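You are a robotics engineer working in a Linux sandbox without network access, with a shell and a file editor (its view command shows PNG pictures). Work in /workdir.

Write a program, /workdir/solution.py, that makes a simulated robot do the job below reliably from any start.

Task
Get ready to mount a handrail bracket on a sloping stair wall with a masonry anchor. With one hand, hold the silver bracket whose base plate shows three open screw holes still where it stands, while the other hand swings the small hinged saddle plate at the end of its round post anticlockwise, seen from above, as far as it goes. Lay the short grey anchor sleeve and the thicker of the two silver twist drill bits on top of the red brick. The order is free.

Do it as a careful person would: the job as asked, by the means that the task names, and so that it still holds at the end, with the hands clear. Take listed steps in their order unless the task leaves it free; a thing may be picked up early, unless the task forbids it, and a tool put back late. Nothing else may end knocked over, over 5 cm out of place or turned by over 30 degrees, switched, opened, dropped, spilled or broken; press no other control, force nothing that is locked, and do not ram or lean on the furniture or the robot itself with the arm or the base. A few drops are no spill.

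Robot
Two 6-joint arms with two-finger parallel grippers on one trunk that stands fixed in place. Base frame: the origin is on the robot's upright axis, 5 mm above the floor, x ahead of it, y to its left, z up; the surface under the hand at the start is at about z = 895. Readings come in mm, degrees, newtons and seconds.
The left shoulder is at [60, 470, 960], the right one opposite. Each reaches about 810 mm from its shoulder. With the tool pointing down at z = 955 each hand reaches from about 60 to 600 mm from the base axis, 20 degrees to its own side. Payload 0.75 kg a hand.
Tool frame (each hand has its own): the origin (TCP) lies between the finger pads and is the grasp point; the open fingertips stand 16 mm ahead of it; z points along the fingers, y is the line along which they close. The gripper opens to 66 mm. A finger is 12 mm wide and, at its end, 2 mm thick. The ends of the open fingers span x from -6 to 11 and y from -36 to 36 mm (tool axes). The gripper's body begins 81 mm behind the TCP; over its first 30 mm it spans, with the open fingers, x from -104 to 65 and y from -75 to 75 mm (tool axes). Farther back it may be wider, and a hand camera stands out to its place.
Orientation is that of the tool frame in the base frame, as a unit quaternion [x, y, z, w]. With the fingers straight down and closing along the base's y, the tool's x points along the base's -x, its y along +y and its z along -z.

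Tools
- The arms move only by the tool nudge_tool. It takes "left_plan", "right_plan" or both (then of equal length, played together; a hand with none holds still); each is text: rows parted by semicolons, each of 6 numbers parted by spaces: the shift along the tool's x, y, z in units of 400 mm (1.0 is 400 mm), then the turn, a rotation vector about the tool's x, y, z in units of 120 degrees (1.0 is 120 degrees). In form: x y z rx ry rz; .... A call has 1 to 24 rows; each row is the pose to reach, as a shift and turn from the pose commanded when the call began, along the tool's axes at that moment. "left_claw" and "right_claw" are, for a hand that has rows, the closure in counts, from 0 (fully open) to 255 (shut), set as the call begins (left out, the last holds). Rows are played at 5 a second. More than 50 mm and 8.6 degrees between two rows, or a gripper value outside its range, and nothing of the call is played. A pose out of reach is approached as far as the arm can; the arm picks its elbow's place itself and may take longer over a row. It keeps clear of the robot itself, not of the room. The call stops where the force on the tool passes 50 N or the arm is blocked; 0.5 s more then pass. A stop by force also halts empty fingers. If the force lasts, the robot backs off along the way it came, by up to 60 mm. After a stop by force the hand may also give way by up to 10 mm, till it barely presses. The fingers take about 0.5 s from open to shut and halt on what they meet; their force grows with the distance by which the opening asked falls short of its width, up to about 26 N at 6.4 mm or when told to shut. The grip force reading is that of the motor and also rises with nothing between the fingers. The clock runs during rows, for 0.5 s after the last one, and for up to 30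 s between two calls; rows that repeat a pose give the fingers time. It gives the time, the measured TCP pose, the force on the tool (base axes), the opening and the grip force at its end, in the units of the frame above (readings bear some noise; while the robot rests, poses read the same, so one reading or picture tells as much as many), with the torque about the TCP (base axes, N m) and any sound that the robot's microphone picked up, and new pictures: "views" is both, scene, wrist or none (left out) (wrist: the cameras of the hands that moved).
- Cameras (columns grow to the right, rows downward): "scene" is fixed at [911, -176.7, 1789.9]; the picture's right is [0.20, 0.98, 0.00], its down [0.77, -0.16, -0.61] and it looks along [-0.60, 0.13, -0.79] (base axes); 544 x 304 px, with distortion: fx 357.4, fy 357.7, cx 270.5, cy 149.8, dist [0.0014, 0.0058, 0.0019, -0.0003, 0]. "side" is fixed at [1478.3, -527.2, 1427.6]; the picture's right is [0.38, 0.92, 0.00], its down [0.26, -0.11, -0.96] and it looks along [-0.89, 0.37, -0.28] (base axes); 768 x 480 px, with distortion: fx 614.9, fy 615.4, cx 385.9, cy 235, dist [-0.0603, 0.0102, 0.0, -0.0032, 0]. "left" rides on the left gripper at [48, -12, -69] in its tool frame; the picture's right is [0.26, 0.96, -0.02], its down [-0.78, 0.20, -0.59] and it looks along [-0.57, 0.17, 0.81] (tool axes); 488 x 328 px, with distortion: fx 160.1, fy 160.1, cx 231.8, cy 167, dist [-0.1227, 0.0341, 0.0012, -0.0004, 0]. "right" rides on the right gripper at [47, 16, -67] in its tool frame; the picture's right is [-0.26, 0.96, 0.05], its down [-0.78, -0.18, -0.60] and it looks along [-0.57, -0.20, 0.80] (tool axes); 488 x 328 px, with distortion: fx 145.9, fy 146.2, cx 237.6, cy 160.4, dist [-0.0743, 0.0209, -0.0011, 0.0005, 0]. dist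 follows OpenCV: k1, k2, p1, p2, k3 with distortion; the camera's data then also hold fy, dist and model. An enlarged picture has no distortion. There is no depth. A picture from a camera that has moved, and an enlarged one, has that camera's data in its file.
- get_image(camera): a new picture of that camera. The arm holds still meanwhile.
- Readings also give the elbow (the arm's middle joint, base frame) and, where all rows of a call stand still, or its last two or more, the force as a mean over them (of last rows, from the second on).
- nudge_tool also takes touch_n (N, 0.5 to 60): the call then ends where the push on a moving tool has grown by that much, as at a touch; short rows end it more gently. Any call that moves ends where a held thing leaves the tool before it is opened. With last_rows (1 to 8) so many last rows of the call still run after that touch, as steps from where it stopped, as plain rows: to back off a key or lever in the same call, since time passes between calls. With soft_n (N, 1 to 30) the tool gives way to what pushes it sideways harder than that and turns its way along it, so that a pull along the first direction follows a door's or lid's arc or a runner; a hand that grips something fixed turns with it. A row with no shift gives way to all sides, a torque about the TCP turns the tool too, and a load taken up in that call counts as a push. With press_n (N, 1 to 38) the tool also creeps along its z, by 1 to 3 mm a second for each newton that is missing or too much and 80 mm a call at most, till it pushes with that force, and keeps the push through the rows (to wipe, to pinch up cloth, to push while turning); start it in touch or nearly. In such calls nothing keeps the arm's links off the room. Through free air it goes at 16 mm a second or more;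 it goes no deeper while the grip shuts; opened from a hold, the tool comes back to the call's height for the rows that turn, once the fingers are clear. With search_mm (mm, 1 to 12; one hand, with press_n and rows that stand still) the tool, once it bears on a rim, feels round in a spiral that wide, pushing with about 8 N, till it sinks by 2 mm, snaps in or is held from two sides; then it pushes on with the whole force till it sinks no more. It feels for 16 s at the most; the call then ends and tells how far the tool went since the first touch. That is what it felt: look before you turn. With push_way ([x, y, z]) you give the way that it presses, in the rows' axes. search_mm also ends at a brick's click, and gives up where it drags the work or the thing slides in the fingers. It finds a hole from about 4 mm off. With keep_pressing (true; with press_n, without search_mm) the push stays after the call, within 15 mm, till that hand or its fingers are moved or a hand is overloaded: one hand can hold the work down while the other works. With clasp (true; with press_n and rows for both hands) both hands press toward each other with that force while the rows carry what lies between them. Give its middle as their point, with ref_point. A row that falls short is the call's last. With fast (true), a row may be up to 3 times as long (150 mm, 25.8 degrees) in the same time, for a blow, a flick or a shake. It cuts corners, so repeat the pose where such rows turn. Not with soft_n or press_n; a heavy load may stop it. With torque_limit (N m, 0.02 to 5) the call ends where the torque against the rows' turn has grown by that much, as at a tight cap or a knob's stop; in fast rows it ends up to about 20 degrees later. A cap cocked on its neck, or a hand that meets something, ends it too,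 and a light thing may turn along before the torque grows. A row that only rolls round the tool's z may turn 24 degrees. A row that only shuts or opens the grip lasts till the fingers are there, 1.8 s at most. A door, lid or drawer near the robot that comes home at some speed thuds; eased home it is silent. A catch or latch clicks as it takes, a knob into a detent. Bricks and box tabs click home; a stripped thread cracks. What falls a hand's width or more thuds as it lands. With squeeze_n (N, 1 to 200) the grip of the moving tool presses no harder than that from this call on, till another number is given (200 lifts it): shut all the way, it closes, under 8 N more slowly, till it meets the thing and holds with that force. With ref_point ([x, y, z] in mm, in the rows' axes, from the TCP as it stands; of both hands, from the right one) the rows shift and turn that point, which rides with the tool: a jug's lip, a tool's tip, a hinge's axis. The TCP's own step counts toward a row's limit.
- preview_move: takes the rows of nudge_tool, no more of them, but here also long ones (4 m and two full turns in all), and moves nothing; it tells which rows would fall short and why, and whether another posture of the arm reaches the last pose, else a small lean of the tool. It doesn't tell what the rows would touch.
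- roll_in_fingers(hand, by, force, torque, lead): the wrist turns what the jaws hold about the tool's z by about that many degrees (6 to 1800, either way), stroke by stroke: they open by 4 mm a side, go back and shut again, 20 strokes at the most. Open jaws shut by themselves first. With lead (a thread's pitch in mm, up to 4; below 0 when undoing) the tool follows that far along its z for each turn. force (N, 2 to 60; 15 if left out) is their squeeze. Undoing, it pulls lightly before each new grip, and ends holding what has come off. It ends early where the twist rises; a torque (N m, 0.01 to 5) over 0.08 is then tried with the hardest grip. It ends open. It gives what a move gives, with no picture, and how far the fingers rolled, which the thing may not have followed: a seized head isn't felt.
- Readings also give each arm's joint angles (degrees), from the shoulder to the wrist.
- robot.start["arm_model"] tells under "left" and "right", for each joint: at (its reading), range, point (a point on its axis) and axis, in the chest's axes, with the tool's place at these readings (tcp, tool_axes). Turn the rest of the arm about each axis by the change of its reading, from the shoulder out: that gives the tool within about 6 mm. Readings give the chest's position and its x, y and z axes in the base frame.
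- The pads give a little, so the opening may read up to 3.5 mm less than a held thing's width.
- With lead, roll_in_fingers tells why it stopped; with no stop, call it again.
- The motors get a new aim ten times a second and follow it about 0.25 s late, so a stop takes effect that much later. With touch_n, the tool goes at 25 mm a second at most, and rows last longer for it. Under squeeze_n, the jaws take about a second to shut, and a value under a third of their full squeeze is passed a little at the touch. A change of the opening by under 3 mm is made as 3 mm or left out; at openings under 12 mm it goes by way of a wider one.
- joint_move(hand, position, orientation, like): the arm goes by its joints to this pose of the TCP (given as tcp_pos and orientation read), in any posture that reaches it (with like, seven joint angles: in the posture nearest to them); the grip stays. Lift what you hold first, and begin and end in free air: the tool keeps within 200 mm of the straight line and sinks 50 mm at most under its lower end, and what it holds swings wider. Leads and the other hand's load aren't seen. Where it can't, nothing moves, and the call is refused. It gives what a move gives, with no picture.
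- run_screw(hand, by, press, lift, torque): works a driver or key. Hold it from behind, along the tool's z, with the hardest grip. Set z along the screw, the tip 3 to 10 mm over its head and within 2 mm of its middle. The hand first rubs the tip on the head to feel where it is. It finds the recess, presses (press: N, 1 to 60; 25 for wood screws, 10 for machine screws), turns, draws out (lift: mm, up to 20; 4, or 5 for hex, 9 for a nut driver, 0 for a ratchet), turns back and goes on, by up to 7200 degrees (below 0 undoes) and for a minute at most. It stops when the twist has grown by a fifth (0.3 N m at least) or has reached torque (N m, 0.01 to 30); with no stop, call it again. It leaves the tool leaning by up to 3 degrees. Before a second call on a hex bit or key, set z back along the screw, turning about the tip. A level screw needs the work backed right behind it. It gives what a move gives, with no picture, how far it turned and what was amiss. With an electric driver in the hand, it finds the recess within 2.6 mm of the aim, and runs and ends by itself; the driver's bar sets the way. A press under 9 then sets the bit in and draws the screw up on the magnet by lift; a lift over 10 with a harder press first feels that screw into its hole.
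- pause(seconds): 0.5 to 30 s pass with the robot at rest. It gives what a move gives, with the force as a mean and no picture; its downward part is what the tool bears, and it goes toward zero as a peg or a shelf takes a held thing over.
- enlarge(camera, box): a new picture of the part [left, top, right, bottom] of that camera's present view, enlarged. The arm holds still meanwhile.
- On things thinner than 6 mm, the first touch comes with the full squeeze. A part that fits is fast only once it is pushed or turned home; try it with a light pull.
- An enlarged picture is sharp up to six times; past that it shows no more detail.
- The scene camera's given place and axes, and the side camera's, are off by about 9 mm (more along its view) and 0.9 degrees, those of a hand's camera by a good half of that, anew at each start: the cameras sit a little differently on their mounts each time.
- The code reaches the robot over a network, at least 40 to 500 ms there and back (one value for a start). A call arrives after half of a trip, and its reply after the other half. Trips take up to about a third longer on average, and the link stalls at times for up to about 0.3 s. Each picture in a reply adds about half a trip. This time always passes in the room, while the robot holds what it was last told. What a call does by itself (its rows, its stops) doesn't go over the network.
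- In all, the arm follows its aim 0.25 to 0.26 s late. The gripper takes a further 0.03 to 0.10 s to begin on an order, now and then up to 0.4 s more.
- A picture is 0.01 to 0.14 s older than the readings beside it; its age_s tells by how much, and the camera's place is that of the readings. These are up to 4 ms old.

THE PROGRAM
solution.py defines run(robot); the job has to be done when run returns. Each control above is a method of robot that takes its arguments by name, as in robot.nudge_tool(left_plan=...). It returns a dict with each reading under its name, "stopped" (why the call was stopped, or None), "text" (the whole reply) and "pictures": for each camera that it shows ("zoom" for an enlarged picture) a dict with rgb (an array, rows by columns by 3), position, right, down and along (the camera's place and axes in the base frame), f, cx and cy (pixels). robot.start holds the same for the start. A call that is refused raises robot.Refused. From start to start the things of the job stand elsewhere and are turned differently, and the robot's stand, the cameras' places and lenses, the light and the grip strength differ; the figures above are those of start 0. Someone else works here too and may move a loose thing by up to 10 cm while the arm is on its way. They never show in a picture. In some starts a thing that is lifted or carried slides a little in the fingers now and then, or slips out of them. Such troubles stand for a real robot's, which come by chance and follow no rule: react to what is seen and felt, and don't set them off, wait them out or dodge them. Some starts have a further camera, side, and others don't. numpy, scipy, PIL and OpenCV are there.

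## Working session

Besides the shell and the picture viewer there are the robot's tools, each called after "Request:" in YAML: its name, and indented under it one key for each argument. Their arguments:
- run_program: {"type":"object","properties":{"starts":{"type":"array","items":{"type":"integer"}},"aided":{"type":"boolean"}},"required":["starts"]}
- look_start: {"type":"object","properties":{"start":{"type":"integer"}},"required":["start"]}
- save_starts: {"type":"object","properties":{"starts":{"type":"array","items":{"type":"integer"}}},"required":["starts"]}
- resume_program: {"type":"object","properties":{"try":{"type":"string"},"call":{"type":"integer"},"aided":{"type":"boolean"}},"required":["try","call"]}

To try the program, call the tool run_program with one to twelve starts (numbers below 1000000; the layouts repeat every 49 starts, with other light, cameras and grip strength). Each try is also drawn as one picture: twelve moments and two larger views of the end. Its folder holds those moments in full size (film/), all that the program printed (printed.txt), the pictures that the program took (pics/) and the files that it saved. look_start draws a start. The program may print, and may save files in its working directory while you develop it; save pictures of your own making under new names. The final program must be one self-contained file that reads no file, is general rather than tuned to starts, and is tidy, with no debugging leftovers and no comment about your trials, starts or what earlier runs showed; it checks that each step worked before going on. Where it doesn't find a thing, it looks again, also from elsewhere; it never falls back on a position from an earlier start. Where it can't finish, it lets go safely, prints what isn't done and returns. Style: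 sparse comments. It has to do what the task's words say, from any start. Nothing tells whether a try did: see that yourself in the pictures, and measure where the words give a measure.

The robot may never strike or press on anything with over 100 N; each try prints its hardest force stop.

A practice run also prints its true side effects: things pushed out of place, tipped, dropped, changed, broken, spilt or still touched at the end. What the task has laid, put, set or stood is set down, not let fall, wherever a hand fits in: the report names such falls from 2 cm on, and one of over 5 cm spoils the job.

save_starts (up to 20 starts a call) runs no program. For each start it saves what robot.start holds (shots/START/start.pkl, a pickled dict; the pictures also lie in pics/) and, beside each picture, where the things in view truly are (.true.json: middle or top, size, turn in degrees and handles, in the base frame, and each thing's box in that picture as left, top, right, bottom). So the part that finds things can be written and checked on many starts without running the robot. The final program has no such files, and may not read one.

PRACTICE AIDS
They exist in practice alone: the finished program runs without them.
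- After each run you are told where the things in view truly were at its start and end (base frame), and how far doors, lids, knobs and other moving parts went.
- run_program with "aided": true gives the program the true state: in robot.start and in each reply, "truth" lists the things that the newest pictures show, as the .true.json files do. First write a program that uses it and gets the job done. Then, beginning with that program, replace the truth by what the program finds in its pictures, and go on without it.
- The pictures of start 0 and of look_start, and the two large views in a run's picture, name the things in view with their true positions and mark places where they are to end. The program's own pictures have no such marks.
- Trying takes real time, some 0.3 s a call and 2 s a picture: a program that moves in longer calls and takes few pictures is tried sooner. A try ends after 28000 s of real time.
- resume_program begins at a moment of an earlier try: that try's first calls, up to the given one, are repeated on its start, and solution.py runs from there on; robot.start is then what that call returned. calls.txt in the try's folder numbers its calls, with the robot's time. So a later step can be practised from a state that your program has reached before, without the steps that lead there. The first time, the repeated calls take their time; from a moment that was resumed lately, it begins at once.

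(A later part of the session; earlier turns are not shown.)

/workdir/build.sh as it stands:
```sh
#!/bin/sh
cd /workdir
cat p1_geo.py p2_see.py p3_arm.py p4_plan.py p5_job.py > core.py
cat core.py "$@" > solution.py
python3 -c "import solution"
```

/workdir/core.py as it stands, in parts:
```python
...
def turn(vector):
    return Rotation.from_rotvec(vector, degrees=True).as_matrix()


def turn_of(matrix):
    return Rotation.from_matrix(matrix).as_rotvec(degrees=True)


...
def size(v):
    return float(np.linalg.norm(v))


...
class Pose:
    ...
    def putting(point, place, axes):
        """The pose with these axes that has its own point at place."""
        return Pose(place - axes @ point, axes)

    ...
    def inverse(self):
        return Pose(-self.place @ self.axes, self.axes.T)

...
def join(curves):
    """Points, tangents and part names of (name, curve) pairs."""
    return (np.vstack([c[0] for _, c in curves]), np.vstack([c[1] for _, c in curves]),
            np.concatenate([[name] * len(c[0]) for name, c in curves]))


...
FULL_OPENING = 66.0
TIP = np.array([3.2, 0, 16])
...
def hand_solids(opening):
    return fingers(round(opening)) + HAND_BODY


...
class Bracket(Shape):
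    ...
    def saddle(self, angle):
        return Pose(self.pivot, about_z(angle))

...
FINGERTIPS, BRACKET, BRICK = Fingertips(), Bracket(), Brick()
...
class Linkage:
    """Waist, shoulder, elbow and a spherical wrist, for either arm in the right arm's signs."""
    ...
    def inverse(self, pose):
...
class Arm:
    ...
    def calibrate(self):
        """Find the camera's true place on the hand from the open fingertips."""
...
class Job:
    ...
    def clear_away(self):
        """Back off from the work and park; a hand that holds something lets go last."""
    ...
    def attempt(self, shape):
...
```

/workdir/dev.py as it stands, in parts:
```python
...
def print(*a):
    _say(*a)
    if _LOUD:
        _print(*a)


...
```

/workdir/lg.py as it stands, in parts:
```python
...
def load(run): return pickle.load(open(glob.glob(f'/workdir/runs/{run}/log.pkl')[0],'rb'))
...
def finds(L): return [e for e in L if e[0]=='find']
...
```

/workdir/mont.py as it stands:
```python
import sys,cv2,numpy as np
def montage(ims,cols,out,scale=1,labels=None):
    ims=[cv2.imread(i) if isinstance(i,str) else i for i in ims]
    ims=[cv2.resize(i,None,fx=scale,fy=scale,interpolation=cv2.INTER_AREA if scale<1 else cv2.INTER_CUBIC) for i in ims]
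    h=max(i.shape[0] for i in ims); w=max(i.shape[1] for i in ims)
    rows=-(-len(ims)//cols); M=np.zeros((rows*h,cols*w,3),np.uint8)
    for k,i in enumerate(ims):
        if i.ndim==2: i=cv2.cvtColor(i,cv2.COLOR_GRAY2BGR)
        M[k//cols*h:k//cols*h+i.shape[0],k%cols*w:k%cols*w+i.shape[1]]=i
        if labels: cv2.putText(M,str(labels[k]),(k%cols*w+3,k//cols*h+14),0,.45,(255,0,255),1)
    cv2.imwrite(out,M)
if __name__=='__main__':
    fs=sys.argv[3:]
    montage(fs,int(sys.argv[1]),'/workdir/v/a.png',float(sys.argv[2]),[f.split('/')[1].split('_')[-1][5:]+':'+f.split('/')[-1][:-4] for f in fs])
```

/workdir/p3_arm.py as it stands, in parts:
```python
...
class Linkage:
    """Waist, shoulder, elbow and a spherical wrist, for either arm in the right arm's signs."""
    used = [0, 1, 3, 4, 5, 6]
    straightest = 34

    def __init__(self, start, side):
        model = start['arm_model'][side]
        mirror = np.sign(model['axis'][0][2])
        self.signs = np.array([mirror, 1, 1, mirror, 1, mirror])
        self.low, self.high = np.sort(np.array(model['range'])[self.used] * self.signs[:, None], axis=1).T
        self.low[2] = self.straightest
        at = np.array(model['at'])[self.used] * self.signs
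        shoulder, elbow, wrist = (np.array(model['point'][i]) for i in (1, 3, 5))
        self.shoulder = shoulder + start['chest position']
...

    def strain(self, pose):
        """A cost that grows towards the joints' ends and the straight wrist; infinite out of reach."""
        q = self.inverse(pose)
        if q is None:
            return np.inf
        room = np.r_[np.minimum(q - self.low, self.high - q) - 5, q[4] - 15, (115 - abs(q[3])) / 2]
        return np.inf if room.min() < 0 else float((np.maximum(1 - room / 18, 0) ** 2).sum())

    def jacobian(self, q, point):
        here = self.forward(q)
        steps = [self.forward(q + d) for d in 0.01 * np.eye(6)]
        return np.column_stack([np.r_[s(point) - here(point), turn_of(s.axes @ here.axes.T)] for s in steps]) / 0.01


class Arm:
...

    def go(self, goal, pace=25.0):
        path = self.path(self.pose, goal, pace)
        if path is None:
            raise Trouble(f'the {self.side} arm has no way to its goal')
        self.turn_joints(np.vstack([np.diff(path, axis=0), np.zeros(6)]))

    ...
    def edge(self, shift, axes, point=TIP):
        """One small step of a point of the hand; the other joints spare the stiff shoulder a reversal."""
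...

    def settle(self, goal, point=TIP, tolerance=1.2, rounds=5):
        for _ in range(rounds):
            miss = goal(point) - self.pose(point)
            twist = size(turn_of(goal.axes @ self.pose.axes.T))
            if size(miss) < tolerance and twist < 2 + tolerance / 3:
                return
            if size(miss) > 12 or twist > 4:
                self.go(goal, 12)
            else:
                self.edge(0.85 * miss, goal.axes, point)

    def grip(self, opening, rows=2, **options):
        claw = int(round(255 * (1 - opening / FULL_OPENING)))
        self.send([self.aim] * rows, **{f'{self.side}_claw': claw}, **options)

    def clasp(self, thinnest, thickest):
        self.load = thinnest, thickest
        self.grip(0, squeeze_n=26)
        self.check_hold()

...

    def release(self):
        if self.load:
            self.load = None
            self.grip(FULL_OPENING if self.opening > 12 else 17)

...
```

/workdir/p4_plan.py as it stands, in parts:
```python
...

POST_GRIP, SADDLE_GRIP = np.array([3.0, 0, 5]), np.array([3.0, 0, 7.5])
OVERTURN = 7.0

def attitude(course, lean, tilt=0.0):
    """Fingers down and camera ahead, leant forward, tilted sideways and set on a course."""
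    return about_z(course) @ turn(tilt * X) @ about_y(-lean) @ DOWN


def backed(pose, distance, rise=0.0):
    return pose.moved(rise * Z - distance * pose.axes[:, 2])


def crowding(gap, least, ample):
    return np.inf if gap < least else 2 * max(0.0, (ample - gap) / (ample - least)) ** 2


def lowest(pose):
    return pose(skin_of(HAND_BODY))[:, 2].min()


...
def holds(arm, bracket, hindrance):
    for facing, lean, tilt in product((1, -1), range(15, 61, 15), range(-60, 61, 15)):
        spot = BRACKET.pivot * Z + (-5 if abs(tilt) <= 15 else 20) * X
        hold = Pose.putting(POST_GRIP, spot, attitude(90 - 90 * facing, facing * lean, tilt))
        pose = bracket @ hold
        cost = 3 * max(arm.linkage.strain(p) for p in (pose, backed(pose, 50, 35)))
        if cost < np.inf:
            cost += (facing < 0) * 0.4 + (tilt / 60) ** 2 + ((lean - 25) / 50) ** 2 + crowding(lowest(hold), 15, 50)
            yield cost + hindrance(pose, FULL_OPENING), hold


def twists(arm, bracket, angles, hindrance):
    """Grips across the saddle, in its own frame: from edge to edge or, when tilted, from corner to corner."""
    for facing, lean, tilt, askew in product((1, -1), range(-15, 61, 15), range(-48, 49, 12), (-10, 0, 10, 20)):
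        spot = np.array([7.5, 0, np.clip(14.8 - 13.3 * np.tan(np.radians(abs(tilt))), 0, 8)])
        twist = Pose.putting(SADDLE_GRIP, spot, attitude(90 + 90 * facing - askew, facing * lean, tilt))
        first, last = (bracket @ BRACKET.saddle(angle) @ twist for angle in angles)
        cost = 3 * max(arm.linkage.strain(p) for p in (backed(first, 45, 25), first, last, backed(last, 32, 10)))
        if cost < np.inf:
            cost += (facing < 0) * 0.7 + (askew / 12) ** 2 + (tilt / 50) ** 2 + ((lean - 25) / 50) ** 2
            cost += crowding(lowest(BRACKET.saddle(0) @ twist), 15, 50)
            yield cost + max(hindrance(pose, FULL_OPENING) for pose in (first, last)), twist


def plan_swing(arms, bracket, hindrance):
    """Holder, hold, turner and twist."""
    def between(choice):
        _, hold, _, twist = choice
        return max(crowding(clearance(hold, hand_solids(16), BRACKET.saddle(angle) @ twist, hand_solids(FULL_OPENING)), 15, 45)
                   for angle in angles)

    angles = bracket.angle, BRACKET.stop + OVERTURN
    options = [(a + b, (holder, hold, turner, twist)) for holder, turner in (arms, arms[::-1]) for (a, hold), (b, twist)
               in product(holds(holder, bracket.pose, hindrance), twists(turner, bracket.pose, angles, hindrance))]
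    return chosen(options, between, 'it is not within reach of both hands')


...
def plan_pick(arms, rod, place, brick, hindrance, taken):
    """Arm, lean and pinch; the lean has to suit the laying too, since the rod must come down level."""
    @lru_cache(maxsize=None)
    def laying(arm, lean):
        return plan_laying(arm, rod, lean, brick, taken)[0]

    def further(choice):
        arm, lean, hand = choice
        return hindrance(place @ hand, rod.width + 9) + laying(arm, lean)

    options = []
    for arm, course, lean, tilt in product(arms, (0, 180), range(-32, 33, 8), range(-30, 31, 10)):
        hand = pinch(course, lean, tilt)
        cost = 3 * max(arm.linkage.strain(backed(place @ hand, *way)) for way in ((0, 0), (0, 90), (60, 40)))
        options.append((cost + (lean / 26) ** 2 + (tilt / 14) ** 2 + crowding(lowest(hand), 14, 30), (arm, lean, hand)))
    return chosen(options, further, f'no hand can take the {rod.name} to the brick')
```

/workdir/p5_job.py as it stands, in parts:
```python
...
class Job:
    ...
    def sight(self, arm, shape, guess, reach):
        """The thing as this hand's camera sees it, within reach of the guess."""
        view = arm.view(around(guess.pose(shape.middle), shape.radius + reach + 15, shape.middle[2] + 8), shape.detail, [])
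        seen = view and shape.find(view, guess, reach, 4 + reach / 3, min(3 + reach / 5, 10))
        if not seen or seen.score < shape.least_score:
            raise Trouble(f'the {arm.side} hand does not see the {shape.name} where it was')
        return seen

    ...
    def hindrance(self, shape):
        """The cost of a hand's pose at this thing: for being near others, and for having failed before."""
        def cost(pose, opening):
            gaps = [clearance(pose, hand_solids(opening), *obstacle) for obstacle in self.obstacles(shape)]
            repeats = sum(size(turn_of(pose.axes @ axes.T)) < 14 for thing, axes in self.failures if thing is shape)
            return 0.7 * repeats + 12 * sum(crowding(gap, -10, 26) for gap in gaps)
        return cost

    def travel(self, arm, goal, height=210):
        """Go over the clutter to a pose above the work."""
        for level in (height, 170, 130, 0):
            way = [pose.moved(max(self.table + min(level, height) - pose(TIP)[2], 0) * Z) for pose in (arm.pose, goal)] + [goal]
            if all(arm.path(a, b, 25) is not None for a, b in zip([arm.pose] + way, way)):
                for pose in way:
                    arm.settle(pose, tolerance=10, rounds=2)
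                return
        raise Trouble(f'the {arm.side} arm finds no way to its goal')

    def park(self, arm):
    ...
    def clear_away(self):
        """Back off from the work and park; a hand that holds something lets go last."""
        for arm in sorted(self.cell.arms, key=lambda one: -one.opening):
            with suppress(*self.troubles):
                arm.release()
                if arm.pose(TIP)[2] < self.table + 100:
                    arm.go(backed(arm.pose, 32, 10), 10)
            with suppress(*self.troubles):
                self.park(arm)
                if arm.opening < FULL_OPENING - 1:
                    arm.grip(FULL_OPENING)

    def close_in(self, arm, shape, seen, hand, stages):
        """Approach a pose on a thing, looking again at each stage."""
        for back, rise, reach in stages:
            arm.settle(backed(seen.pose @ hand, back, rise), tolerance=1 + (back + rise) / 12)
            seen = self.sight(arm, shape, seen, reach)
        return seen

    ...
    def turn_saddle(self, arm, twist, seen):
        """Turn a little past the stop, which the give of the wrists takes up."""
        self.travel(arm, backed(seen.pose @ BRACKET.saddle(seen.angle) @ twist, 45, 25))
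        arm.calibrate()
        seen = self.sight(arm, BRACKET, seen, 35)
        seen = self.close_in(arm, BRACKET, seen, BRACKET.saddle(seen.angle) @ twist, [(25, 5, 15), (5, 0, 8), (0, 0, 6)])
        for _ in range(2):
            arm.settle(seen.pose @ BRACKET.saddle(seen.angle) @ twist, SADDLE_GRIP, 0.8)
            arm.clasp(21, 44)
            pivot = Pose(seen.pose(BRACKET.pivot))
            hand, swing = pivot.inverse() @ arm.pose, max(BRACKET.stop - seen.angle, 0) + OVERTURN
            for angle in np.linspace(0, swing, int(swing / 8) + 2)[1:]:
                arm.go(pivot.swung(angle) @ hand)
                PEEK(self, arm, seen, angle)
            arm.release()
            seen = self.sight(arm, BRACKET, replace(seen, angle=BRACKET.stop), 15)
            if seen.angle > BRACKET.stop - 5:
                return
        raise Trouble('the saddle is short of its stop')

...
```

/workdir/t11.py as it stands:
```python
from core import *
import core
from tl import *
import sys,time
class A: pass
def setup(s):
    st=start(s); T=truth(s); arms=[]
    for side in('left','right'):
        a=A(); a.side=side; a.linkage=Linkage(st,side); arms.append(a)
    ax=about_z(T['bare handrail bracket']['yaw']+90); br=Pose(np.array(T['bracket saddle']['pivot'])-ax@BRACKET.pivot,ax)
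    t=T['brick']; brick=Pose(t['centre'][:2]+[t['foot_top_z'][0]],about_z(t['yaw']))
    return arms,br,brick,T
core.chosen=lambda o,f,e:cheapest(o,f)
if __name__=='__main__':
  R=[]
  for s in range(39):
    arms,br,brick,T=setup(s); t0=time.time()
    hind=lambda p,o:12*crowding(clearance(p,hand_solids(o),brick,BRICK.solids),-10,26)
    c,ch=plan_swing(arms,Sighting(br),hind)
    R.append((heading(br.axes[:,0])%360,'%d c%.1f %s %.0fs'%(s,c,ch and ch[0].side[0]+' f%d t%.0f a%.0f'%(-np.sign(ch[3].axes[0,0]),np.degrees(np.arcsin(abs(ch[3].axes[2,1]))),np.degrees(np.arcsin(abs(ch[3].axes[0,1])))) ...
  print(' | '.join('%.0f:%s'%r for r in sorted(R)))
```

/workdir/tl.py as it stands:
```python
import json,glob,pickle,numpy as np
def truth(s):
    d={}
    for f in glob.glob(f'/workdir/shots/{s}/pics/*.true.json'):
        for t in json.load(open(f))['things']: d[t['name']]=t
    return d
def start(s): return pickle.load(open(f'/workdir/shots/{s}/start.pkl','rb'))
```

```bash
cd /workdir && cat > pk.py <<'E'
# pk.py cols scale run:call,call ... raw zoom pictures of finds
from lg import *
ims=[];lab=[]
for a in sys.argv[3:]:
    r,cs=a.split(':'); n,s=r.split('.'); L=load('%03d_start%s'%(int(n),s)); want=[int(c) for c in cs.split(',')]
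    for e in finds(L):
        if e[1] in want: 
            im=cv2.imdecode(e[3][0]['rgb'],1)[...,::-1]; k=min(488/im.shape[1],360/im.shape[0]); ims.append(cv2.resize(im,None,fx=k,fy=k)); lab.append('%s:%d'%(r,e[1]))
montage(ims,int(sys.argv[1]),'v/a.png',float(sys.argv[2]),lab)
E
cat > cl.py <<'E'
# cl.py RUN a b : calls with openings, forces
from lg import *
np.set_printoptions(precision=0,suppress=True,linewidth=200)
n,s=sys.argv[1].split('.'); L=load('%03d_start%s'%(int(n),s))
I=lambda v:','.join('%d'%round(x) for x in v)
for e in L:
    if e[0]=='call' and int(sys.argv[2])<=e[1]<=int(sys.argv[3]) and e[2]!='enlarge':
        r=e[4]; who=''.join('%s%d%s'%(k[0],e[3][k+'_plan'].count(';')+1,'c%d'%e[3][k+'_claw'] if k+'_claw' in e[3] else '') for k in('left','right') if k+'_plan' in e[3])
        print(e[1],who,*['| %s w%.1f F%s'%(I(r[k+'_tcp_pos']),r[k+'_gripper_width'],I(r[k+'_wrist_force'])) for k in(sys.argv[4:] or('left','right'))],(r['stopped'] or '')[:30])
E
python3 cl.py 11.2 22 57; python3 cl.py 11.18 40 58;  python3 pk.py 4 .8 11.2:46,95,102,106 11.18:40,45,47,49 11.6:53,61,65,171
```

```text
23 l1 | 308,113,976 w66.0 F2,-2,4 | 253,-326,1208 w66.0 F-8,-7,-16 
24 l1 | 308,114,975 w66.0 F0,-2,3 | 253,-326,1208 w66.0 F-8,-8,-15 
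25 l1 | 306,115,973 w66.0 F3,-4,4 | 253,-326,1208 w66.0 F-7,-6,-16 
26 l1 | 306,116,973 w66.0 F-12,7,-3 | 253,-326,1208 w66.0 F-7,-8,-15 
27 l1 | 307,116,973 w66.0 F-10,8,-2 | 253,-326,1208 w66.0 F-7,-7,-15 
28 l2c255 | 307,115,975 w15.2 F-6,6,0 | 253,-326,1208 w66.0 F-6,-8,-15 
29 r24 | 307,115,975 w15.2 F-6,6,0 | 253,-102,1119 w66.0 F1,2,8 
30 r13 | 307,115,975 w15.2 F-6,5,0 | 263,3,1070 w66.0 F-1,3,8 
31 r4 | 307,115,975 w15.2 F-6,5,0 | 260,4,1039 w66.0 F0,3,7 
33 r5 | 307,115,975 w15.2 F-6,5,0 | 267,17,997 w66.0 F0,3,7 
35 r3 | 307,115,975 w15.2 F-7,5,0 | 276,25,975 w66.0 F-6,-15,1 
36 r1 | 307,115,975 w15.2 F-6,5,1 | 276,28,979 w66.0 F-2,-15,-1 
38 r1 | 308,115,975 w15.2 F-7,5,0 | 278,30,977 w66.0 F-5,-14,0 
39 r1 | 308,115,975 w15.2 F-6,6,0 | 279,31,976 w66.0 F-2,-4,4 
40 r1 | 308,115,975 w15.2 F-5,5,0 | 279,32,976 w66.0 F0,-2,4 
41 r1 | 308,115,975 w15.2 F-6,4,0 | 279,32,975 w66.0 F1,-3,3 
43 r1 | 308,115,975 w15.2 F-6,5,1 | 279,31,974 w66.0 F-1,-12,0 
44 r2c255 | 308,115,975 w15.2 F-7,5,0 | 277,31,973 w32.4 F-3,-13,0 
45 r6 | 309,115,975 w15.2 F-5,6,0 | 279,32,973 w31.2 F4,16,-1 
47 r24 | 312,113,978 w15.2 F0,0,3 | 272,35,980 w2.4 F-5,-3,-4 
48 r24 | 309,112,978 w15.2 F-5,2,-2 | 283,34,983 w0.0 F1,6,2 stopped in row 16 (right hand)
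49 l2c0 | 309,112,978 w66.0 F-5,2,-3 | 282,34,983 w0.0 F1,7,3 
50 l5 | 312,135,1009 w66.0 F-1,-2,-9 | 282,34,983 w0.0 F1,7,2 
51 l10 | 314,137,1114 w66.0 F-1,0,-10 | 282,34,983 w0.0 F1,6,2 
52 l23 | 249,327,1214 w66.0 F-1,1,-11 | 282,34,983 w0.0 F0,5,2 
53 r2c189 | 249,327,1214 w66.0 F0,0,-12 | 284,34,984 w17.0 F2,4,3 
54 r5 | 249,327,1214 w66.0 F0,0,-11 | 271,13,1009 w17.0 F6,16,-2 
55 r11 | 249,327,1214 w66.0 F0,0,-11 | 269,11,1116 w17.0 F-2,0,-10 
56 r24 | 249,327,1214 w66.0 F-1,0,-11 | 254,-251,1194 w17.0 F-1,0,-10 
57 r8 | 249,327,1214 w66.0 F0,0,-10 | 251,-328,1212 w17.0 F-1,1,-11 
41 r1 | 381,-12,960 w15.1 F-7,9,2 | 326,-71,966 w66.1 F-4,-14,-1 
42 r1 | 381,-12,960 w15.1 F-8,7,1 | 326,-71,968 w66.1 F-4,-14,-1 
43 r2c255 | 381,-12,960 w15.1 F-5,9,3 | 326,-70,969 w26.9 F-4,-14,0 
44 r3 | 382,-12,960 w14.8 F-6,8,2 | 328,-71,968 w26.6 F6,15,-2 
46 r4 | 382,-12,960 w14.8 F-5,7,2 | 328,-73,967 w26.6 F6,14,-5 
48 r6 | 382,-12,960 w15.1 F-6,8,1 | 329,-75,965 w26.3 F7,16,-5 
50 r24 | 383,-12,960 w15.1 F-4,5,1 | 322,-66,974 w2.2 F-4,0,-6 
51 r24 | 383,-12,961 w15.1 F8,-8,4 | 331,-71,981 w0.0 F-3,-2,-2 stopped in row 7 (right hand):
52 l2c0 | 383,-12,960 w65.8 F10,-8,3 | 331,-70,981 w0.0 F-2,-2,-2 
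53 l6 | 388,6,995 w65.8 F-1,-2,-8 | 331,-70,981 w0.0 F-2,-2,-1 
54 l8 | 388,8,1084 w65.8 F-17,18,-11 | 331,-70,981 w0.0 F-2,-3,-2 
55 l24 | 286,248,1183 w65.8 F8,-9,7 | 331,-70,981 w0.0 F-2,-3,-2 
56 l9 | 249,329,1214 w65.8 F7,-6,10 | 331,-70,981 w0.0 F-2,-2,-1 
57 r2c189 | 249,330,1214 w65.8 F6,-6,6 | 332,-71,981 w17.1 F2,0,2 
58 r5 | 249,330,1214 w65.8 F5,-5,6 | 316,-89,1008 w17.1 F8,14,-2 
```

View /workdir/v/a.png

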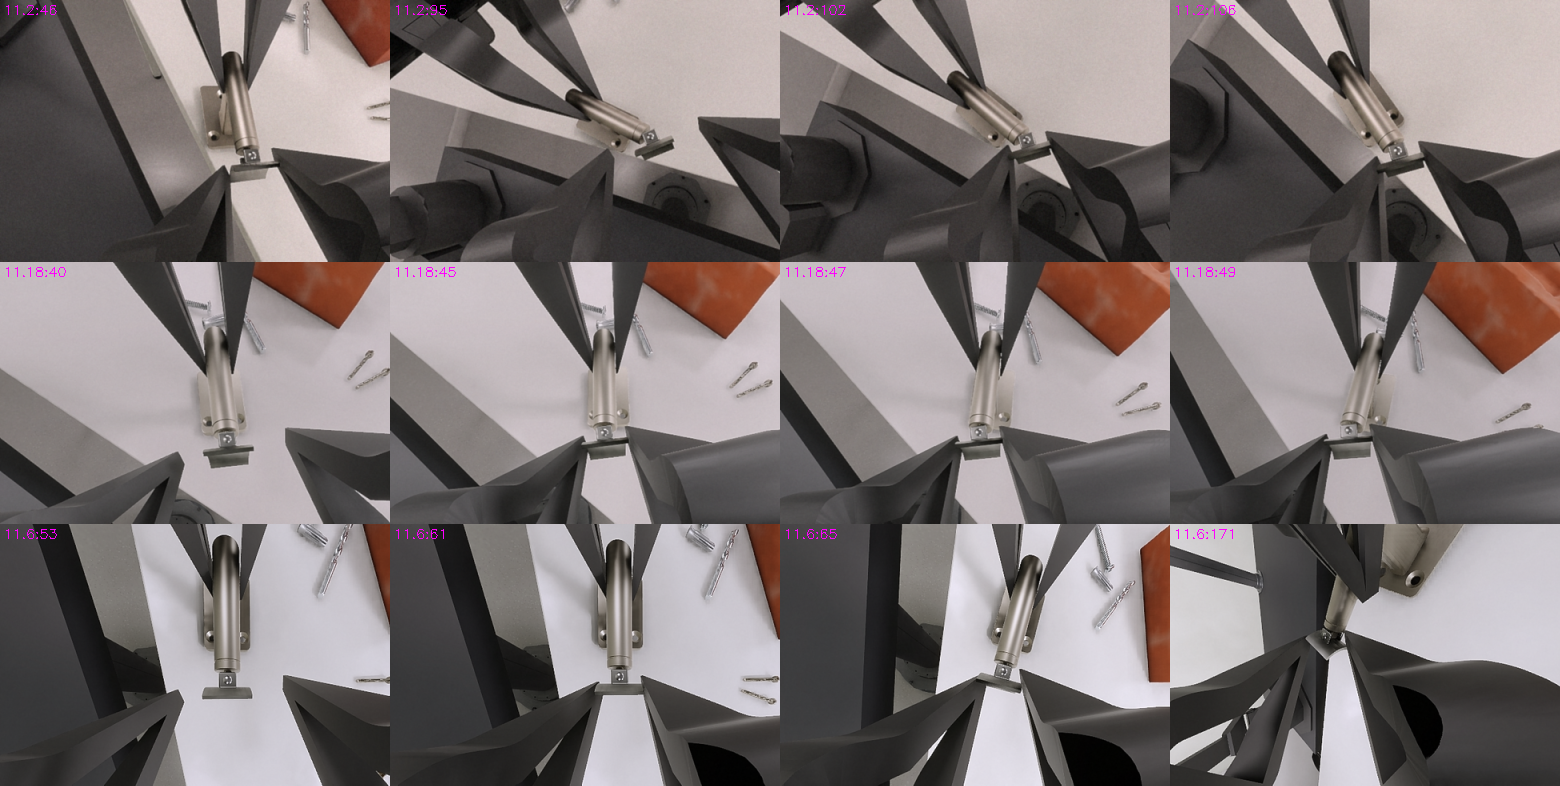

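```bash
cd /workdir && cat > tq.py <<'E'
from lg import *
n,s=sys.argv[1].split('.'); L=load('%03d_start%s'%(int(n),s))
I=lambda v:','.join('%d'%round(x) for x in v)
for e in L:
    if e[0]=='call' and int(sys.argv[2])<=e[1]<=int(sys.argv[3]) and e[2]!='enlarge':
        r=e[4]
        print(e[1],*['| q%s w%.1f g%.0f T%s'%(I(r[k+'_joint angles'][4:]),r[k+'_gripper_width'],r[k+'_grip_force'],I(100*np.array(r[k+'_wrist_torque']))) for k in('left','right')])
E
python3 tq.py 11.2 43 48; python3 tq.py 11.2 154 172; python3 tq.py 11.18 42 51; python3 tq.py 11.6 57 67;python3 tq.py 11.6 162 176; python3 - <<'E'
from tl import *
print(truth(6)['bracket saddle']); print(truth(6)['bare handrail bracket'])
E
```

```text
43 | q54,57,78 w15.2 g22 T-5,27,-24 | q-50,25,-151 w66.0 g0 T30,18,24
44 | q54,57,78 w15.2 g22 T4,2,-23 | q-49,26,-151 w32.4 g25 T43,33,28
45 | q54,57,78 w15.2 g22 T-11,15,-25 | q-37,19,-168 w31.2 g22 T-21,50,-33
47 | q54,57,79 w15.2 g22 T16,33,-21 | q-27,18,-40 w2.4 g33 T-81,-22,1
48 | q54,57,79 w15.2 g22 T1,-32,24 | q-18,16,44 w0.0 g12 T-45,5,-10
154 | q59,30,-61 w16.6 g22 T-1,-49,28 | q-22,46,146 w66.0 g0 T39,-17,16
155 | q59,30,-61 w16.4 g22 T12,-43,42 | q-21,46,146 w36.2 g24 T-20,23,1
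156 | q59,30,-61 w16.6 g23 T20,-35,23 | q-15,42,135 w36.2 g23 T-25,13,-29
158 | q59,30,-61 w16.6 g22 T7,-53,43 | q-8,41,121 w36.2 g23 T-38,30,-29
160 | q59,30,-61 w16.6 g22 T12,-18,-4 | q1,40,107 w36.2 g23 T-23,30,-21
162 | q59,30,-62 w16.6 g22 T12,-24,-13 | q10,41,93 w36.2 g23 T49,3,-31
164 | q59,30,-61 w16.6 g22 T18,-7,-19 | q17,44,80 w36.2 g23 T30,-6,-34
166 | q59,30,-61 w16.6 g22 T24,-3,-15 | q22,48,70 w36.2 g23 T17,-7,-31
168 | q59,30,-61 w16.8 g23 T22,-3,-29 | q26,53,59 w35.4 g20 T-15,-28,-6
170 | q59,30,-61 w16.6 g23 T6,-8,-14 | q27,53,58 w66.0 g0 T-10,-7,3
172 | q59,30,-61 w16.4 g22 T13,-1,-16 | q26,56,59 w66.0 g0 T23,-30,-24
42 | q32,68,81 w15.1 g26 T1,0,4 | q-62,36,-118 w66.1 g0 T25,2,33
43 | q32,68,81 w15.1 g27 T-15,3,-5 | q-61,37,-118 w26.9 g27 T36,20,41
44 | q32,68,81 w14.8 g27 T-6,-10,1 | q-61,29,-124 w26.6 g27 T-7,21,-41
46 | q32,68,81 w14.8 g26 T0,-12,-4 | q-56,20,-137 w26.6 g26 T-7,5,-29
48 | q32,68,81 w15.1 g27 T-18,-15,5 | q-43,12,-156 w26.3 g27 T-23,41,-35
50 | q32,68,82 w15.1 g27 T38,25,2 | q-21,12,-33 w2.2 g27 T-34,-3,32
51 | q32,68,82 w15.1 g27 T31,16,-17 | q-15,12,0 w0.0 g21 T12,-9,8
57 | q35,43,114 w15.1 g21 T22,40,-24 | q3,31,139 w66.1 g0 T-23,32,-2
58 | q35,43,114 w15.1 g21 T25,35,-22 | q3,31,139 w66.1 g0 T13,3,-6
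59 | q35,43,114 w14.9 g21 T20,31,-23 | q3,31,140 w26.8 g25 T-13,28,1
60 | q35,43,114 w15.1 g21 T15,28,-19 | q15,32,120 w26.3 g23 T21,-19,-7
62 | q35,43,114 w15.1 g21 T13,32,-17 | q24,35,103 w25.4 g21 T6,-6,5
64 | q34,43,114 w14.9 g21 T16,30,-16 | q30,40,88 w24.3 g24 T2,-22,-5
66 | q34,43,113 w15.1 g21 T-1,11,-11 | q34,46,77 w0.0 g0 T5,10,0
67 | q34,43,113 w66.1 g0 T0,13,-2 | q34,46,77 w0.0 g0 T-8,-1,4
162 | q10,24,106 w13.9 g21 T50,18,4 | q44,76,123 w31.9 g20 T22,-45,-22
164 | q10,24,106 w13.9 g21 T41,12,25 | q42,81,121 w30.1 g21 T20,-29,-35
166 | q10,24,107 w14.0 g22 T46,12,34 | q40,85,117 w30.2 g22 T23,-36,-39
168 | q10,24,107 w14.4 g22 T30,6,34 | q37,90,114 w30.2 g22 T28,-36,-44
170 | q10,24,107 w14.4 g22 T29,10,25 | q34,95,110 w29.9 g20 T33,-21,-30
172 | q10,24,107 w14.4 g22 T0,5,31 | q31,99,106 w29.5 g20 T27,-21,-33
174 | q10,24,107 w14.4 g23 T-1,10,3 | q30,99,106 w65.5 g0 T22,-38,-27
176 | q10,24,107 w14.4 g22 T-18,0,6 | q54,63,117 w65.5 g0 T-2,21,39
{'name': 'bracket saddle', 'centre': [343.0, -190.0, 960.0], 'handles': [[342.0, -191.0, 960.0]], 'moves': 'turns', 'axis': [0.0, 0.0, 1.0], 'pivot': [344.0, -184.0, 960.0], 'now': -0.0, 'shut_open': [-40.0, 40.0]}
{'name': 'bare handrail bracket', 'centre': [354.0, -124.0, 931.0], 'size': [48.0, 110.0, 74.0], 'yaw': 170.0, 'tilt': 0, 'foot_top_z': [894.0, 968.0]}
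```

```bash
cd /workdir && cat > jl.py <<'E'
# jl.py 11.6 a b: joint lags (aim - measured) of both arms
from lg import *
from tl import start
np.set_printoptions(precision=1,suppress=True,linewidth=200,floatmode='fixed',sign=' ')
n,s=sys.argv[1].split('.'); L=load('%03d_start%s'%(int(n),s)); st=L[0][1]
S=('left','right'); K={k:Linkage(start(int(s)%49),k) for k in S}
P=lambda r,k:Pose(r[k+'_tcp_pos'],Rotation.from_quat(r[k+'_orientation']).as_matrix())
cmd={k:P(st,k) for k in S}
for e in L:
    if e[0]!='call' or e[2]=='enlarge': continue
    r=e[4]
    for k in S:
        if k+'_plan' in e[3]:
            v=np.array(e[3][k+'_plan'].split(';')[-1].split(),float); cmd[k]=cmd[k]@Pose(v[:3]*400,turn(v[3:]*120))
            if r['stopped']: cmd[k]=P(r,k)
    if any(int(a)<=e[1]<=int(b) for a,b in zip(sys.argv[2::2],sys.argv[3::2])):
        print(e[1],*[K[k].inverse(cmd[k]) is not None and K[k].inverse(cmd[k])-np.array(r[k+'_joint angles'])[K[k].used]*K[k].signs for k in S],'w%.1f'%r['right_gripper_width'])
E
python3 jl.py 11.6 52 68 158 174; python3 jl.py 11.2 152 171;  python3 jl.py 11.18 41 49
```

```text
52 [ 0.2 -0.2 -0.2 -0.7 -0.1  0.5] [ 0.1  0.4 -0.4  0.8 -0.1 -0.3] w66.1
54 [ 0.2 -0.2 -0.2 -0.7 -0.1  0.5] [ 0.1 -0.9  0.3  1.0 -0.3 -0.6] w66.1
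55 [ 0.2 -0.2 -0.2 -0.7 -0.1  0.5] [-0.0 -0.8  0.3  0.5 -0.2 -0.2] w66.1
56 [ 0.2 -0.2 -0.2 -0.7 -0.1  0.5] [-0.1 -0.8  0.2  0.2 -0.1  0.2] w66.1
57 [ 0.2 -0.2 -0.2 -0.7 -0.1  0.5] [ 0.2 -0.8  0.1  0.6 -0.3 -0.2] w66.1
58 [ 0.2 -0.2 -0.2 -0.7 -0.1  0.5] [ 0.3 -0.8  0.1  0.5 -0.3 -0.4] w66.1
59 [ 0.2 -0.2 -0.2 -0.8  0.0  0.4] [-0.0 -0.7  0.1  1.2 -0.1 -1.1] w26.8
60 [ 0.2 -0.2 -0.2 -0.7  0.0  0.3] [-0.2  0.7 -0.3  0.8 -0.2 -1.2] w26.3
62 [ 0.1 -0.2 -0.2 -0.8  0.0  0.3] [-0.4  0.9 -0.8  1.1  0.3 -1.1] w25.4
64 [ 0.1 -0.2 -0.2 -0.9  0.1  0.3] [-0.6  0.7 -0.6  1.0  0.2 -0.7] w24.3
66 [-0.1 -0.2 -0.2 -1.1  0.0 -0.3] [ 0.1  0.0  0.0 -0.1 -0.1  0.1] w0.0
67 [-0.1 -0.2 -0.2 -1.2  0.0 -0.3] [ 0.1  0.0  0.0 -0.1 -0.1  0.1] w0.0
68 [ 0.2 -1.8  0.1 -1.0  0.3 -0.2] [ 0.1  0.0  0.0 -0.1 -0.1  0.1] w0.0
158 [-0.1  0.5 -0.5 -0.6  0.0 -0.6] [ 0.1 -1.3  0.5 -0.3 -0.3  0.5] w65.9
159 [-0.1  0.5 -0.5 -0.6  0.0 -0.6] [ 0.0 -1.3  0.5 -0.0 -0.2  0.2] w36.4
160 [ 0.0  0.5 -0.5 -0.5  0.1 -0.6] [-0.4  0.8 -0.3 -0.6  0.2  0.5] w33.5
162 [-0.1  0.5 -0.5 -0.5  0.1 -0.5] [-0.7  1.0 -0.2 -1.2 -0.2  1.0] w31.9
164 [-0.1  0.5 -0.5 -0.5  0.2 -0.4] [-0.9  1.3 -0.1 -1.9 -0.4  0.3] w30.1
166 [-0.1  0.4 -0.5 -0.5  0.2  0.1] [-1.1  1.4 -0.1 -2.4 -0.1  0.3] w30.2
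168 [-0.1  0.3 -0.5 -0.4  0.2  0.1] [-1.1  1.1 -0.0 -2.3 -0.1  0.0] w30.2
170 [-0.1  0.2 -0.5 -0.4  0.2  0.1] [-0.8  0.9 -0.3 -1.9  0.1  0.2] w29.9
172 [-0.1  0.2 -0.5 -0.4  0.2  0.1] [-0.5  0.7 -0.1 -1.0  0.2 -0.1] w29.5
174 [-0.1  0.2 -0.5 -0.4  0.2 -0.2] [-0.3  0.4 -0.1 -0.4  0.1 -0.1] w65.5
153 [ 0.6  1.6  0.8 -0.7  0.1  2.9] [ 0.0  0.5 -0.6 -0.1  0.3  0.2] w66.0
154 [ 0.6  1.6  0.8 -0.7  0.1  2.9] [-0.0  0.6 -0.5  0.1  0.2  0.4] w66.0
155 [ 0.5  1.6  0.8 -0.8  0.1  3.0] [-0.1  0.5 -0.2 -0.1 -0.3  0.2] w36.2
156 [ 0.3  1.6  0.8 -0.8  0.1  2.9] [-0.2 -1.3  0.4 -0.0 -0.2 -0.8] w36.2
158 [ 0.4  1.6  0.9 -0.8  0.0  2.7] [-0.2 -1.5  0.6  0.1 -0.1 -1.3] w36.2
160 [ 0.6  1.6  0.9 -0.8  0.0  2.6] [-0.2 -1.4  0.6  0.1  0.0 -1.0] w36.2
162 [ 0.8  1.6  0.9 -0.8  0.0  2.5] [-0.3  0.4 -0.3 -0.2  0.4 -1.1] w36.2
164 [ 0.8  1.6  0.9 -0.8  0.0  2.6] [-0.2  0.7 -0.4 -0.5  0.1 -0.6] w36.2
166 [ 0.7  1.6  0.9 -0.8  0.0  2.9] [-0.3  0.6 -0.1 -0.2 -0.3 -1.0] w36.2
168 [ 0.6  1.6  0.9 -0.8  0.0  2.8] [-0.2  0.7  0.1  0.1 -0.5  0.1] w35.4
170 [ 0.6  1.6  0.9 -0.8  0.0  2.9] [-0.2  0.3  0.1  0.0 -0.5  0.3] w66.0
41 [-0.3  0.3 -0.1  0.4 -0.1 -0.0] [ 0.1  0.9 -0.8  0.6  0.3 -0.8] w66.1
42 [-0.3  0.3 -0.1  0.4 -0.1 -0.0] [ 0.2  0.9 -0.8  0.3  0.6 -0.6] w66.1
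43 [-0.3  0.3 -0.0  0.4 -0.1 -0.1] [ 0.1  0.7 -0.3 -0.2 -0.1 -0.5] w26.9
44 [-0.4  0.3 -0.0  0.4 -0.1 -0.2] [-0.2 -1.1  0.3  0.3 -0.3 -1.4] w26.6
46 [-0.4  0.3 -0.0  0.4 -0.1 -0.2] [-0.0 -1.3  0.5 -0.5 -0.3 -0.7] w26.6
48 [-0.3  0.3 -0.0  0.4 -0.1 -0.2] [-0.2 -1.5 -0.0  1.5  0.0 -2.9] w26.3
```

```bash
cd /workdir && cp p4_plan.py p4_edge.txt && python3 - <<'E'
s=open('p4_plan.py').read()
a=s.index("def twists("); b=s.index("def plan_swing(")
s=s[:a]+'''def twists(arm, bracket, angles, hindrance):
    """Pinches on the two faces of the saddle's upper rim, in the saddle's frame."""
    for facing, lean, tilt in product((1, -1), range(-45, 76, 10), (10, 20, 30, 40, 50)):
        corner = TIP - 5 * np.sign(lean) * X
        twist = Pose.putting(corner, RIM - facing * 5 * np.sign(lean) * np.cos(np.radians(lean)) ** 4 * Y, attitude(90 * facing, lean, facing * tilt))
        poses = [bracket @ BRACKET.saddle(angle) @ twist for angle in np.linspace(*angles, 4)]
        cost = 3 * arm.linkage.strain_along([backed(poses[0], 45, 25)] + poses + [backed(poses[-1], 32, 10)])
        if cost < np.inf:
            cost += ((tilt - 30) / 14) ** 2 + ((lean - 15) / 50) ** 2 + crowding(lowest(BRACKET.saddle(0) @ twist), 15, 50)
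            yield cost + max(hindrance(pose, RIM_OPENING) for pose in poses[::3]), twist


'''+s[b:]
s=s.replace('''POST_GRIP, SADDLE_GRIP = np.array([3.0, 0, 5]), np.array([3.0, 0, 7.5])
OVERTURN = 7.0''','''POST_GRIP = np.array([3.0, 0, 3])
RIM, RIM_OPENING = np.array([4.2, 0, 8.5]), 36
OVERTURN = 10.0''')
s=s.replace("BRACKET.saddle(angle) @ twist, hand_solids(FULL_OPENING))","BRACKET.saddle(angle) @ twist, hand_solids(RIM_OPENING))")
s=s.replace("cost = 3 * max(arm.linkage.strain(p) for p in (pose, backed(pose, 50, 35)))","cost = 3 * arm.linkage.strain_along([backed(pose, 50, 35), pose])")
s=s.replace("((lean - 25) / 50) ** 2 + crowding(lowest(hold)","((lean - 35) / 50) ** 2 + crowding(lowest(hold)")
s=s.replace("(-5 if abs(tilt)","(0 if abs(tilt)")
s=s.replace("cost = 3 * max(arm.linkage.strain(backed(place @ hand, *way)) for way in ((0, 0), (0, 90), (60, 40)))","cost = 3 * arm.linkage.strain_along([backed(place @ hand, *way) for way in ((60, 40), (0, 0), (0, 90))])")
open('p4_plan.py','w').write(s)

s=open('p3_arm.py').read()
a=s.index("    def strain(self, pose):"); b=s.index("    def jacobian(")
s=s[:a]+'''    def strain(self, *poses):
        """A cost that grows towards the joints' ends and the straight wrist; infinite out of reach or if the wrist flips."""
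        joints = []
        for pose in poses:
            q = self.inverse(pose)
            if q is None or joints and np.abs(q - joints[-1]).max() > self.flip:
                return np.inf
            joints.append(q)
        q = np.array(joints)
        room = np.c_[np.minimum(q - self.low, self.high - q) - 5, q[:, 4] - 15, (115 - np.abs(q[:, 3])) / 2]
        return np.inf if room.min() < 0 else float((np.maximum(1 - room / 18, 0) ** 2).sum(1).max())

'''+s[b:]
s=s.replace("    straightest = 34\n","    straightest = 34\n    flip = 80\n")
s=s.replace('''    def go(self, goal, pace=25.0):
        path = self.path(self.pose, goal, pace)
        if path is None:''','''    def go(self, goal, pace=25.0, aloft=False):
        path = self.path(self.pose, goal, pace)
        if path is None or not aloft and np.ptp(path, axis=0).max() > self.linkage.flip:''')
open('p3_arm.py','w').write(s)
import re
s=open('p4_plan.py').read()
s=s.replace("strain_along([backed(poses[0], 45, 25)] + poses + [backed(poses[-1], 32, 10)])","strain(backed(poses[0], 45, 25), *poses, backed(poses[-1], 32, 10))")
s=s.replace("strain_along([backed(pose, 50, 35), pose])","strain(backed(pose, 50, 35), pose)")
s=s.replace("strain_along([backed(place @ hand, *way) for way in ((60, 40), (0, 0), (0, 90))])","strain(backed(place @ hand, 60, 40), place @ hand, backed(place @ hand, 0, 90))")
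open('p4_plan.py','w').write(s)

s=open('p5_job.py').read()
s=s.replace('''                for pose in way:
                    arm.settle(pose, tolerance=10, rounds=2)
                return
''','''                for pose in way:
                    if not arm.near(pose, TIP, 10):
                        arm.go(pose, aloft=True)
                return
''')
s=s.replace('''        seen = self.sight(arm, BRACKET, seen, 35)
        seen = self.close_in(arm, BRACKET, seen, BRACKET.saddle(seen.angle) @ twist, [(25, 5, 15), (5, 0, 8), (0, 0, 6)])''','''        seen = self.sight(arm, BRACKET, seen, 35)
        arm.grip(RIM_OPENING, 1)
        seen = self.close_in(arm, BRACKET, seen, BRACKET.saddle(seen.angle) @ twist, [(25, 5, 15), (8, 0, 8), (0, 0, 6)])''')
s=s.replace("SADDLE_GRIP, 0.8)\n            arm.clasp(21, 44)","TIP, 0.8)\n            arm.clasp(0.2, 9)")
s=s.replace("            arm.release()\n            seen = self.sight(arm, BRACKET, replace","            arm.release(RIM_OPENING)\n            seen = self.sight(arm, BRACKET, replace")
open('p5_job.py','w').write(s)
s=open('p3_arm.py').read()
a=s.index("    def settle("); b=s.index("    def grip(")
s=s[:a]+'''    def near(self, goal, point, tolerance):
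        twist = size(turn_of(goal.axes @ self.pose.axes.T))
        return size(goal(point) - self.pose(point)) < tolerance and twist < 2 + tolerance / 4

    def settle(self, goal, point=TIP, tolerance=1.2):
        for _ in range(5):
            if self.near(goal, point, tolerance):
                return
            if self.near(goal, point, 11):
                self.edge(0.85 * (goal(point) - self.pose(point)), goal.axes, point)
            else:
                self.go(goal, 12)

'''+s[b:]
s=s.replace('''    def release(self):
        if self.load:
            self.load = None
            self.grip(FULL_OPENING if self.opening > 12 else 17)''','''    def release(self, opening=17):
        if self.load:
            self.load = None
            self.grip(FULL_OPENING if self.opening > 12 else opening)''')
open('p3_arm.py','w').write(s)
t=open('t11.py').read()
t=t.replace("""' f%d t%.0f a%.0f'%(-np.sign(ch[3].axes[0,0]),np.degrees(np.arcsin(abs(ch[3].axes[2,1]))),np.degrees(np.arcsin(abs(ch[3].axes[0,1]))))""","""' f%d t%.0f l%.0f'%(np.sign(ch[3].axes[1,0]),np.degrees(np.arcsin(abs(ch[3].axes[2,1]))),np.degrees(np.arcsin(ch[3].axes[1,2]))*np.sign(ch[3].axes[1,0]))""")
open('t11.py','w').write(t)
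E
./build.sh dev.py && OMP_NUM_THREADS=1 python3 t11.py
```

```text
202:23 c1.2 l f1 t40 l-5 0s | 206:16 c2.1 l f-1 t30 l5 0s | 209:19 c1.0 l f1 t40 l5 0s | 210:9 c2.3 l f-1 t40 l5 0s | 222:32 c2.0 l f-1 t30 l5 0s | 227:18 c0.8 l f1 t30 l5 0s | 228:21 c0.5 l f1 t30 l25 0s | 230:30 c0.8 l f1 t40 l15 0s | 231:5 c0.5 l f1 t30 l25 0s | 236:27 c0.8 l f1 t30 l25 0s | 238:7 c0.5 l f1 t30 l25 0s | 243:20 c0.6 l f1 t30 l15 0s | 243:37 c0.7 l f1 t40 l15 0s | 250:2 c0.5 l f1 t30 l25 0s | 260:31 c1.0 l f-1 t30 l-15 0s | 260:6 c0.8 l f-1 t30 l-15 0s | 262:0 c0.7 l f-1 t30 l-15 0s | 265:13 c1.1 l f-1 t30 l-25 0s | 267:12 c1.1 l f-1 t30 l-25 0s | 267:25 c0.7 l f-1 t30 l-15 0s | 273:26 c1.1 l f-1 t30 l-25 0s | 273:8 c0.7 l f-1 t30 l-15 0s | 274:10 c0.7 l f-1 t30 l-15 0s | 275:17 c1.5 l f-1 t30 l-35 0s | 276:14 c1.1 l f-1 t30 l-25 0s | 276:22 c1.1 l f-1 t30 l-25 0s | 281:15 c1.1 l f-1 t30 l-15 0s | 282:28 c1.2 l f-1 t30 l-25 0s | 285:4 c1.2 l f-1 t30 l-25 0s | 295:29 c1.9 l f-1 t30 l-35 0s | 301:3 c3.2 l f-1 t20 l-45 0s | 306:1 c3.6 l f-1 t20 l-35 0s | 311:36 cinf None 0s | 318:34 cinf None 0s | 322:33 cinf None 0s | 324:38 cinf None 0s | 326:35 cinf None 0s | 333:11 cinf None 0s | 333:24 cinf None 0s
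```

```bash
cd /workdir && cat > only_saddle.py <<'E'


def _work(self):
    for arm in self.cell.arms:
        arm.calibrate()
    self.clear_away()
    self.attempt(BRACKET)
    return []
Job.work = _work
E
./build.sh dev.py only_saddle.py
```

```text
(no output)
```

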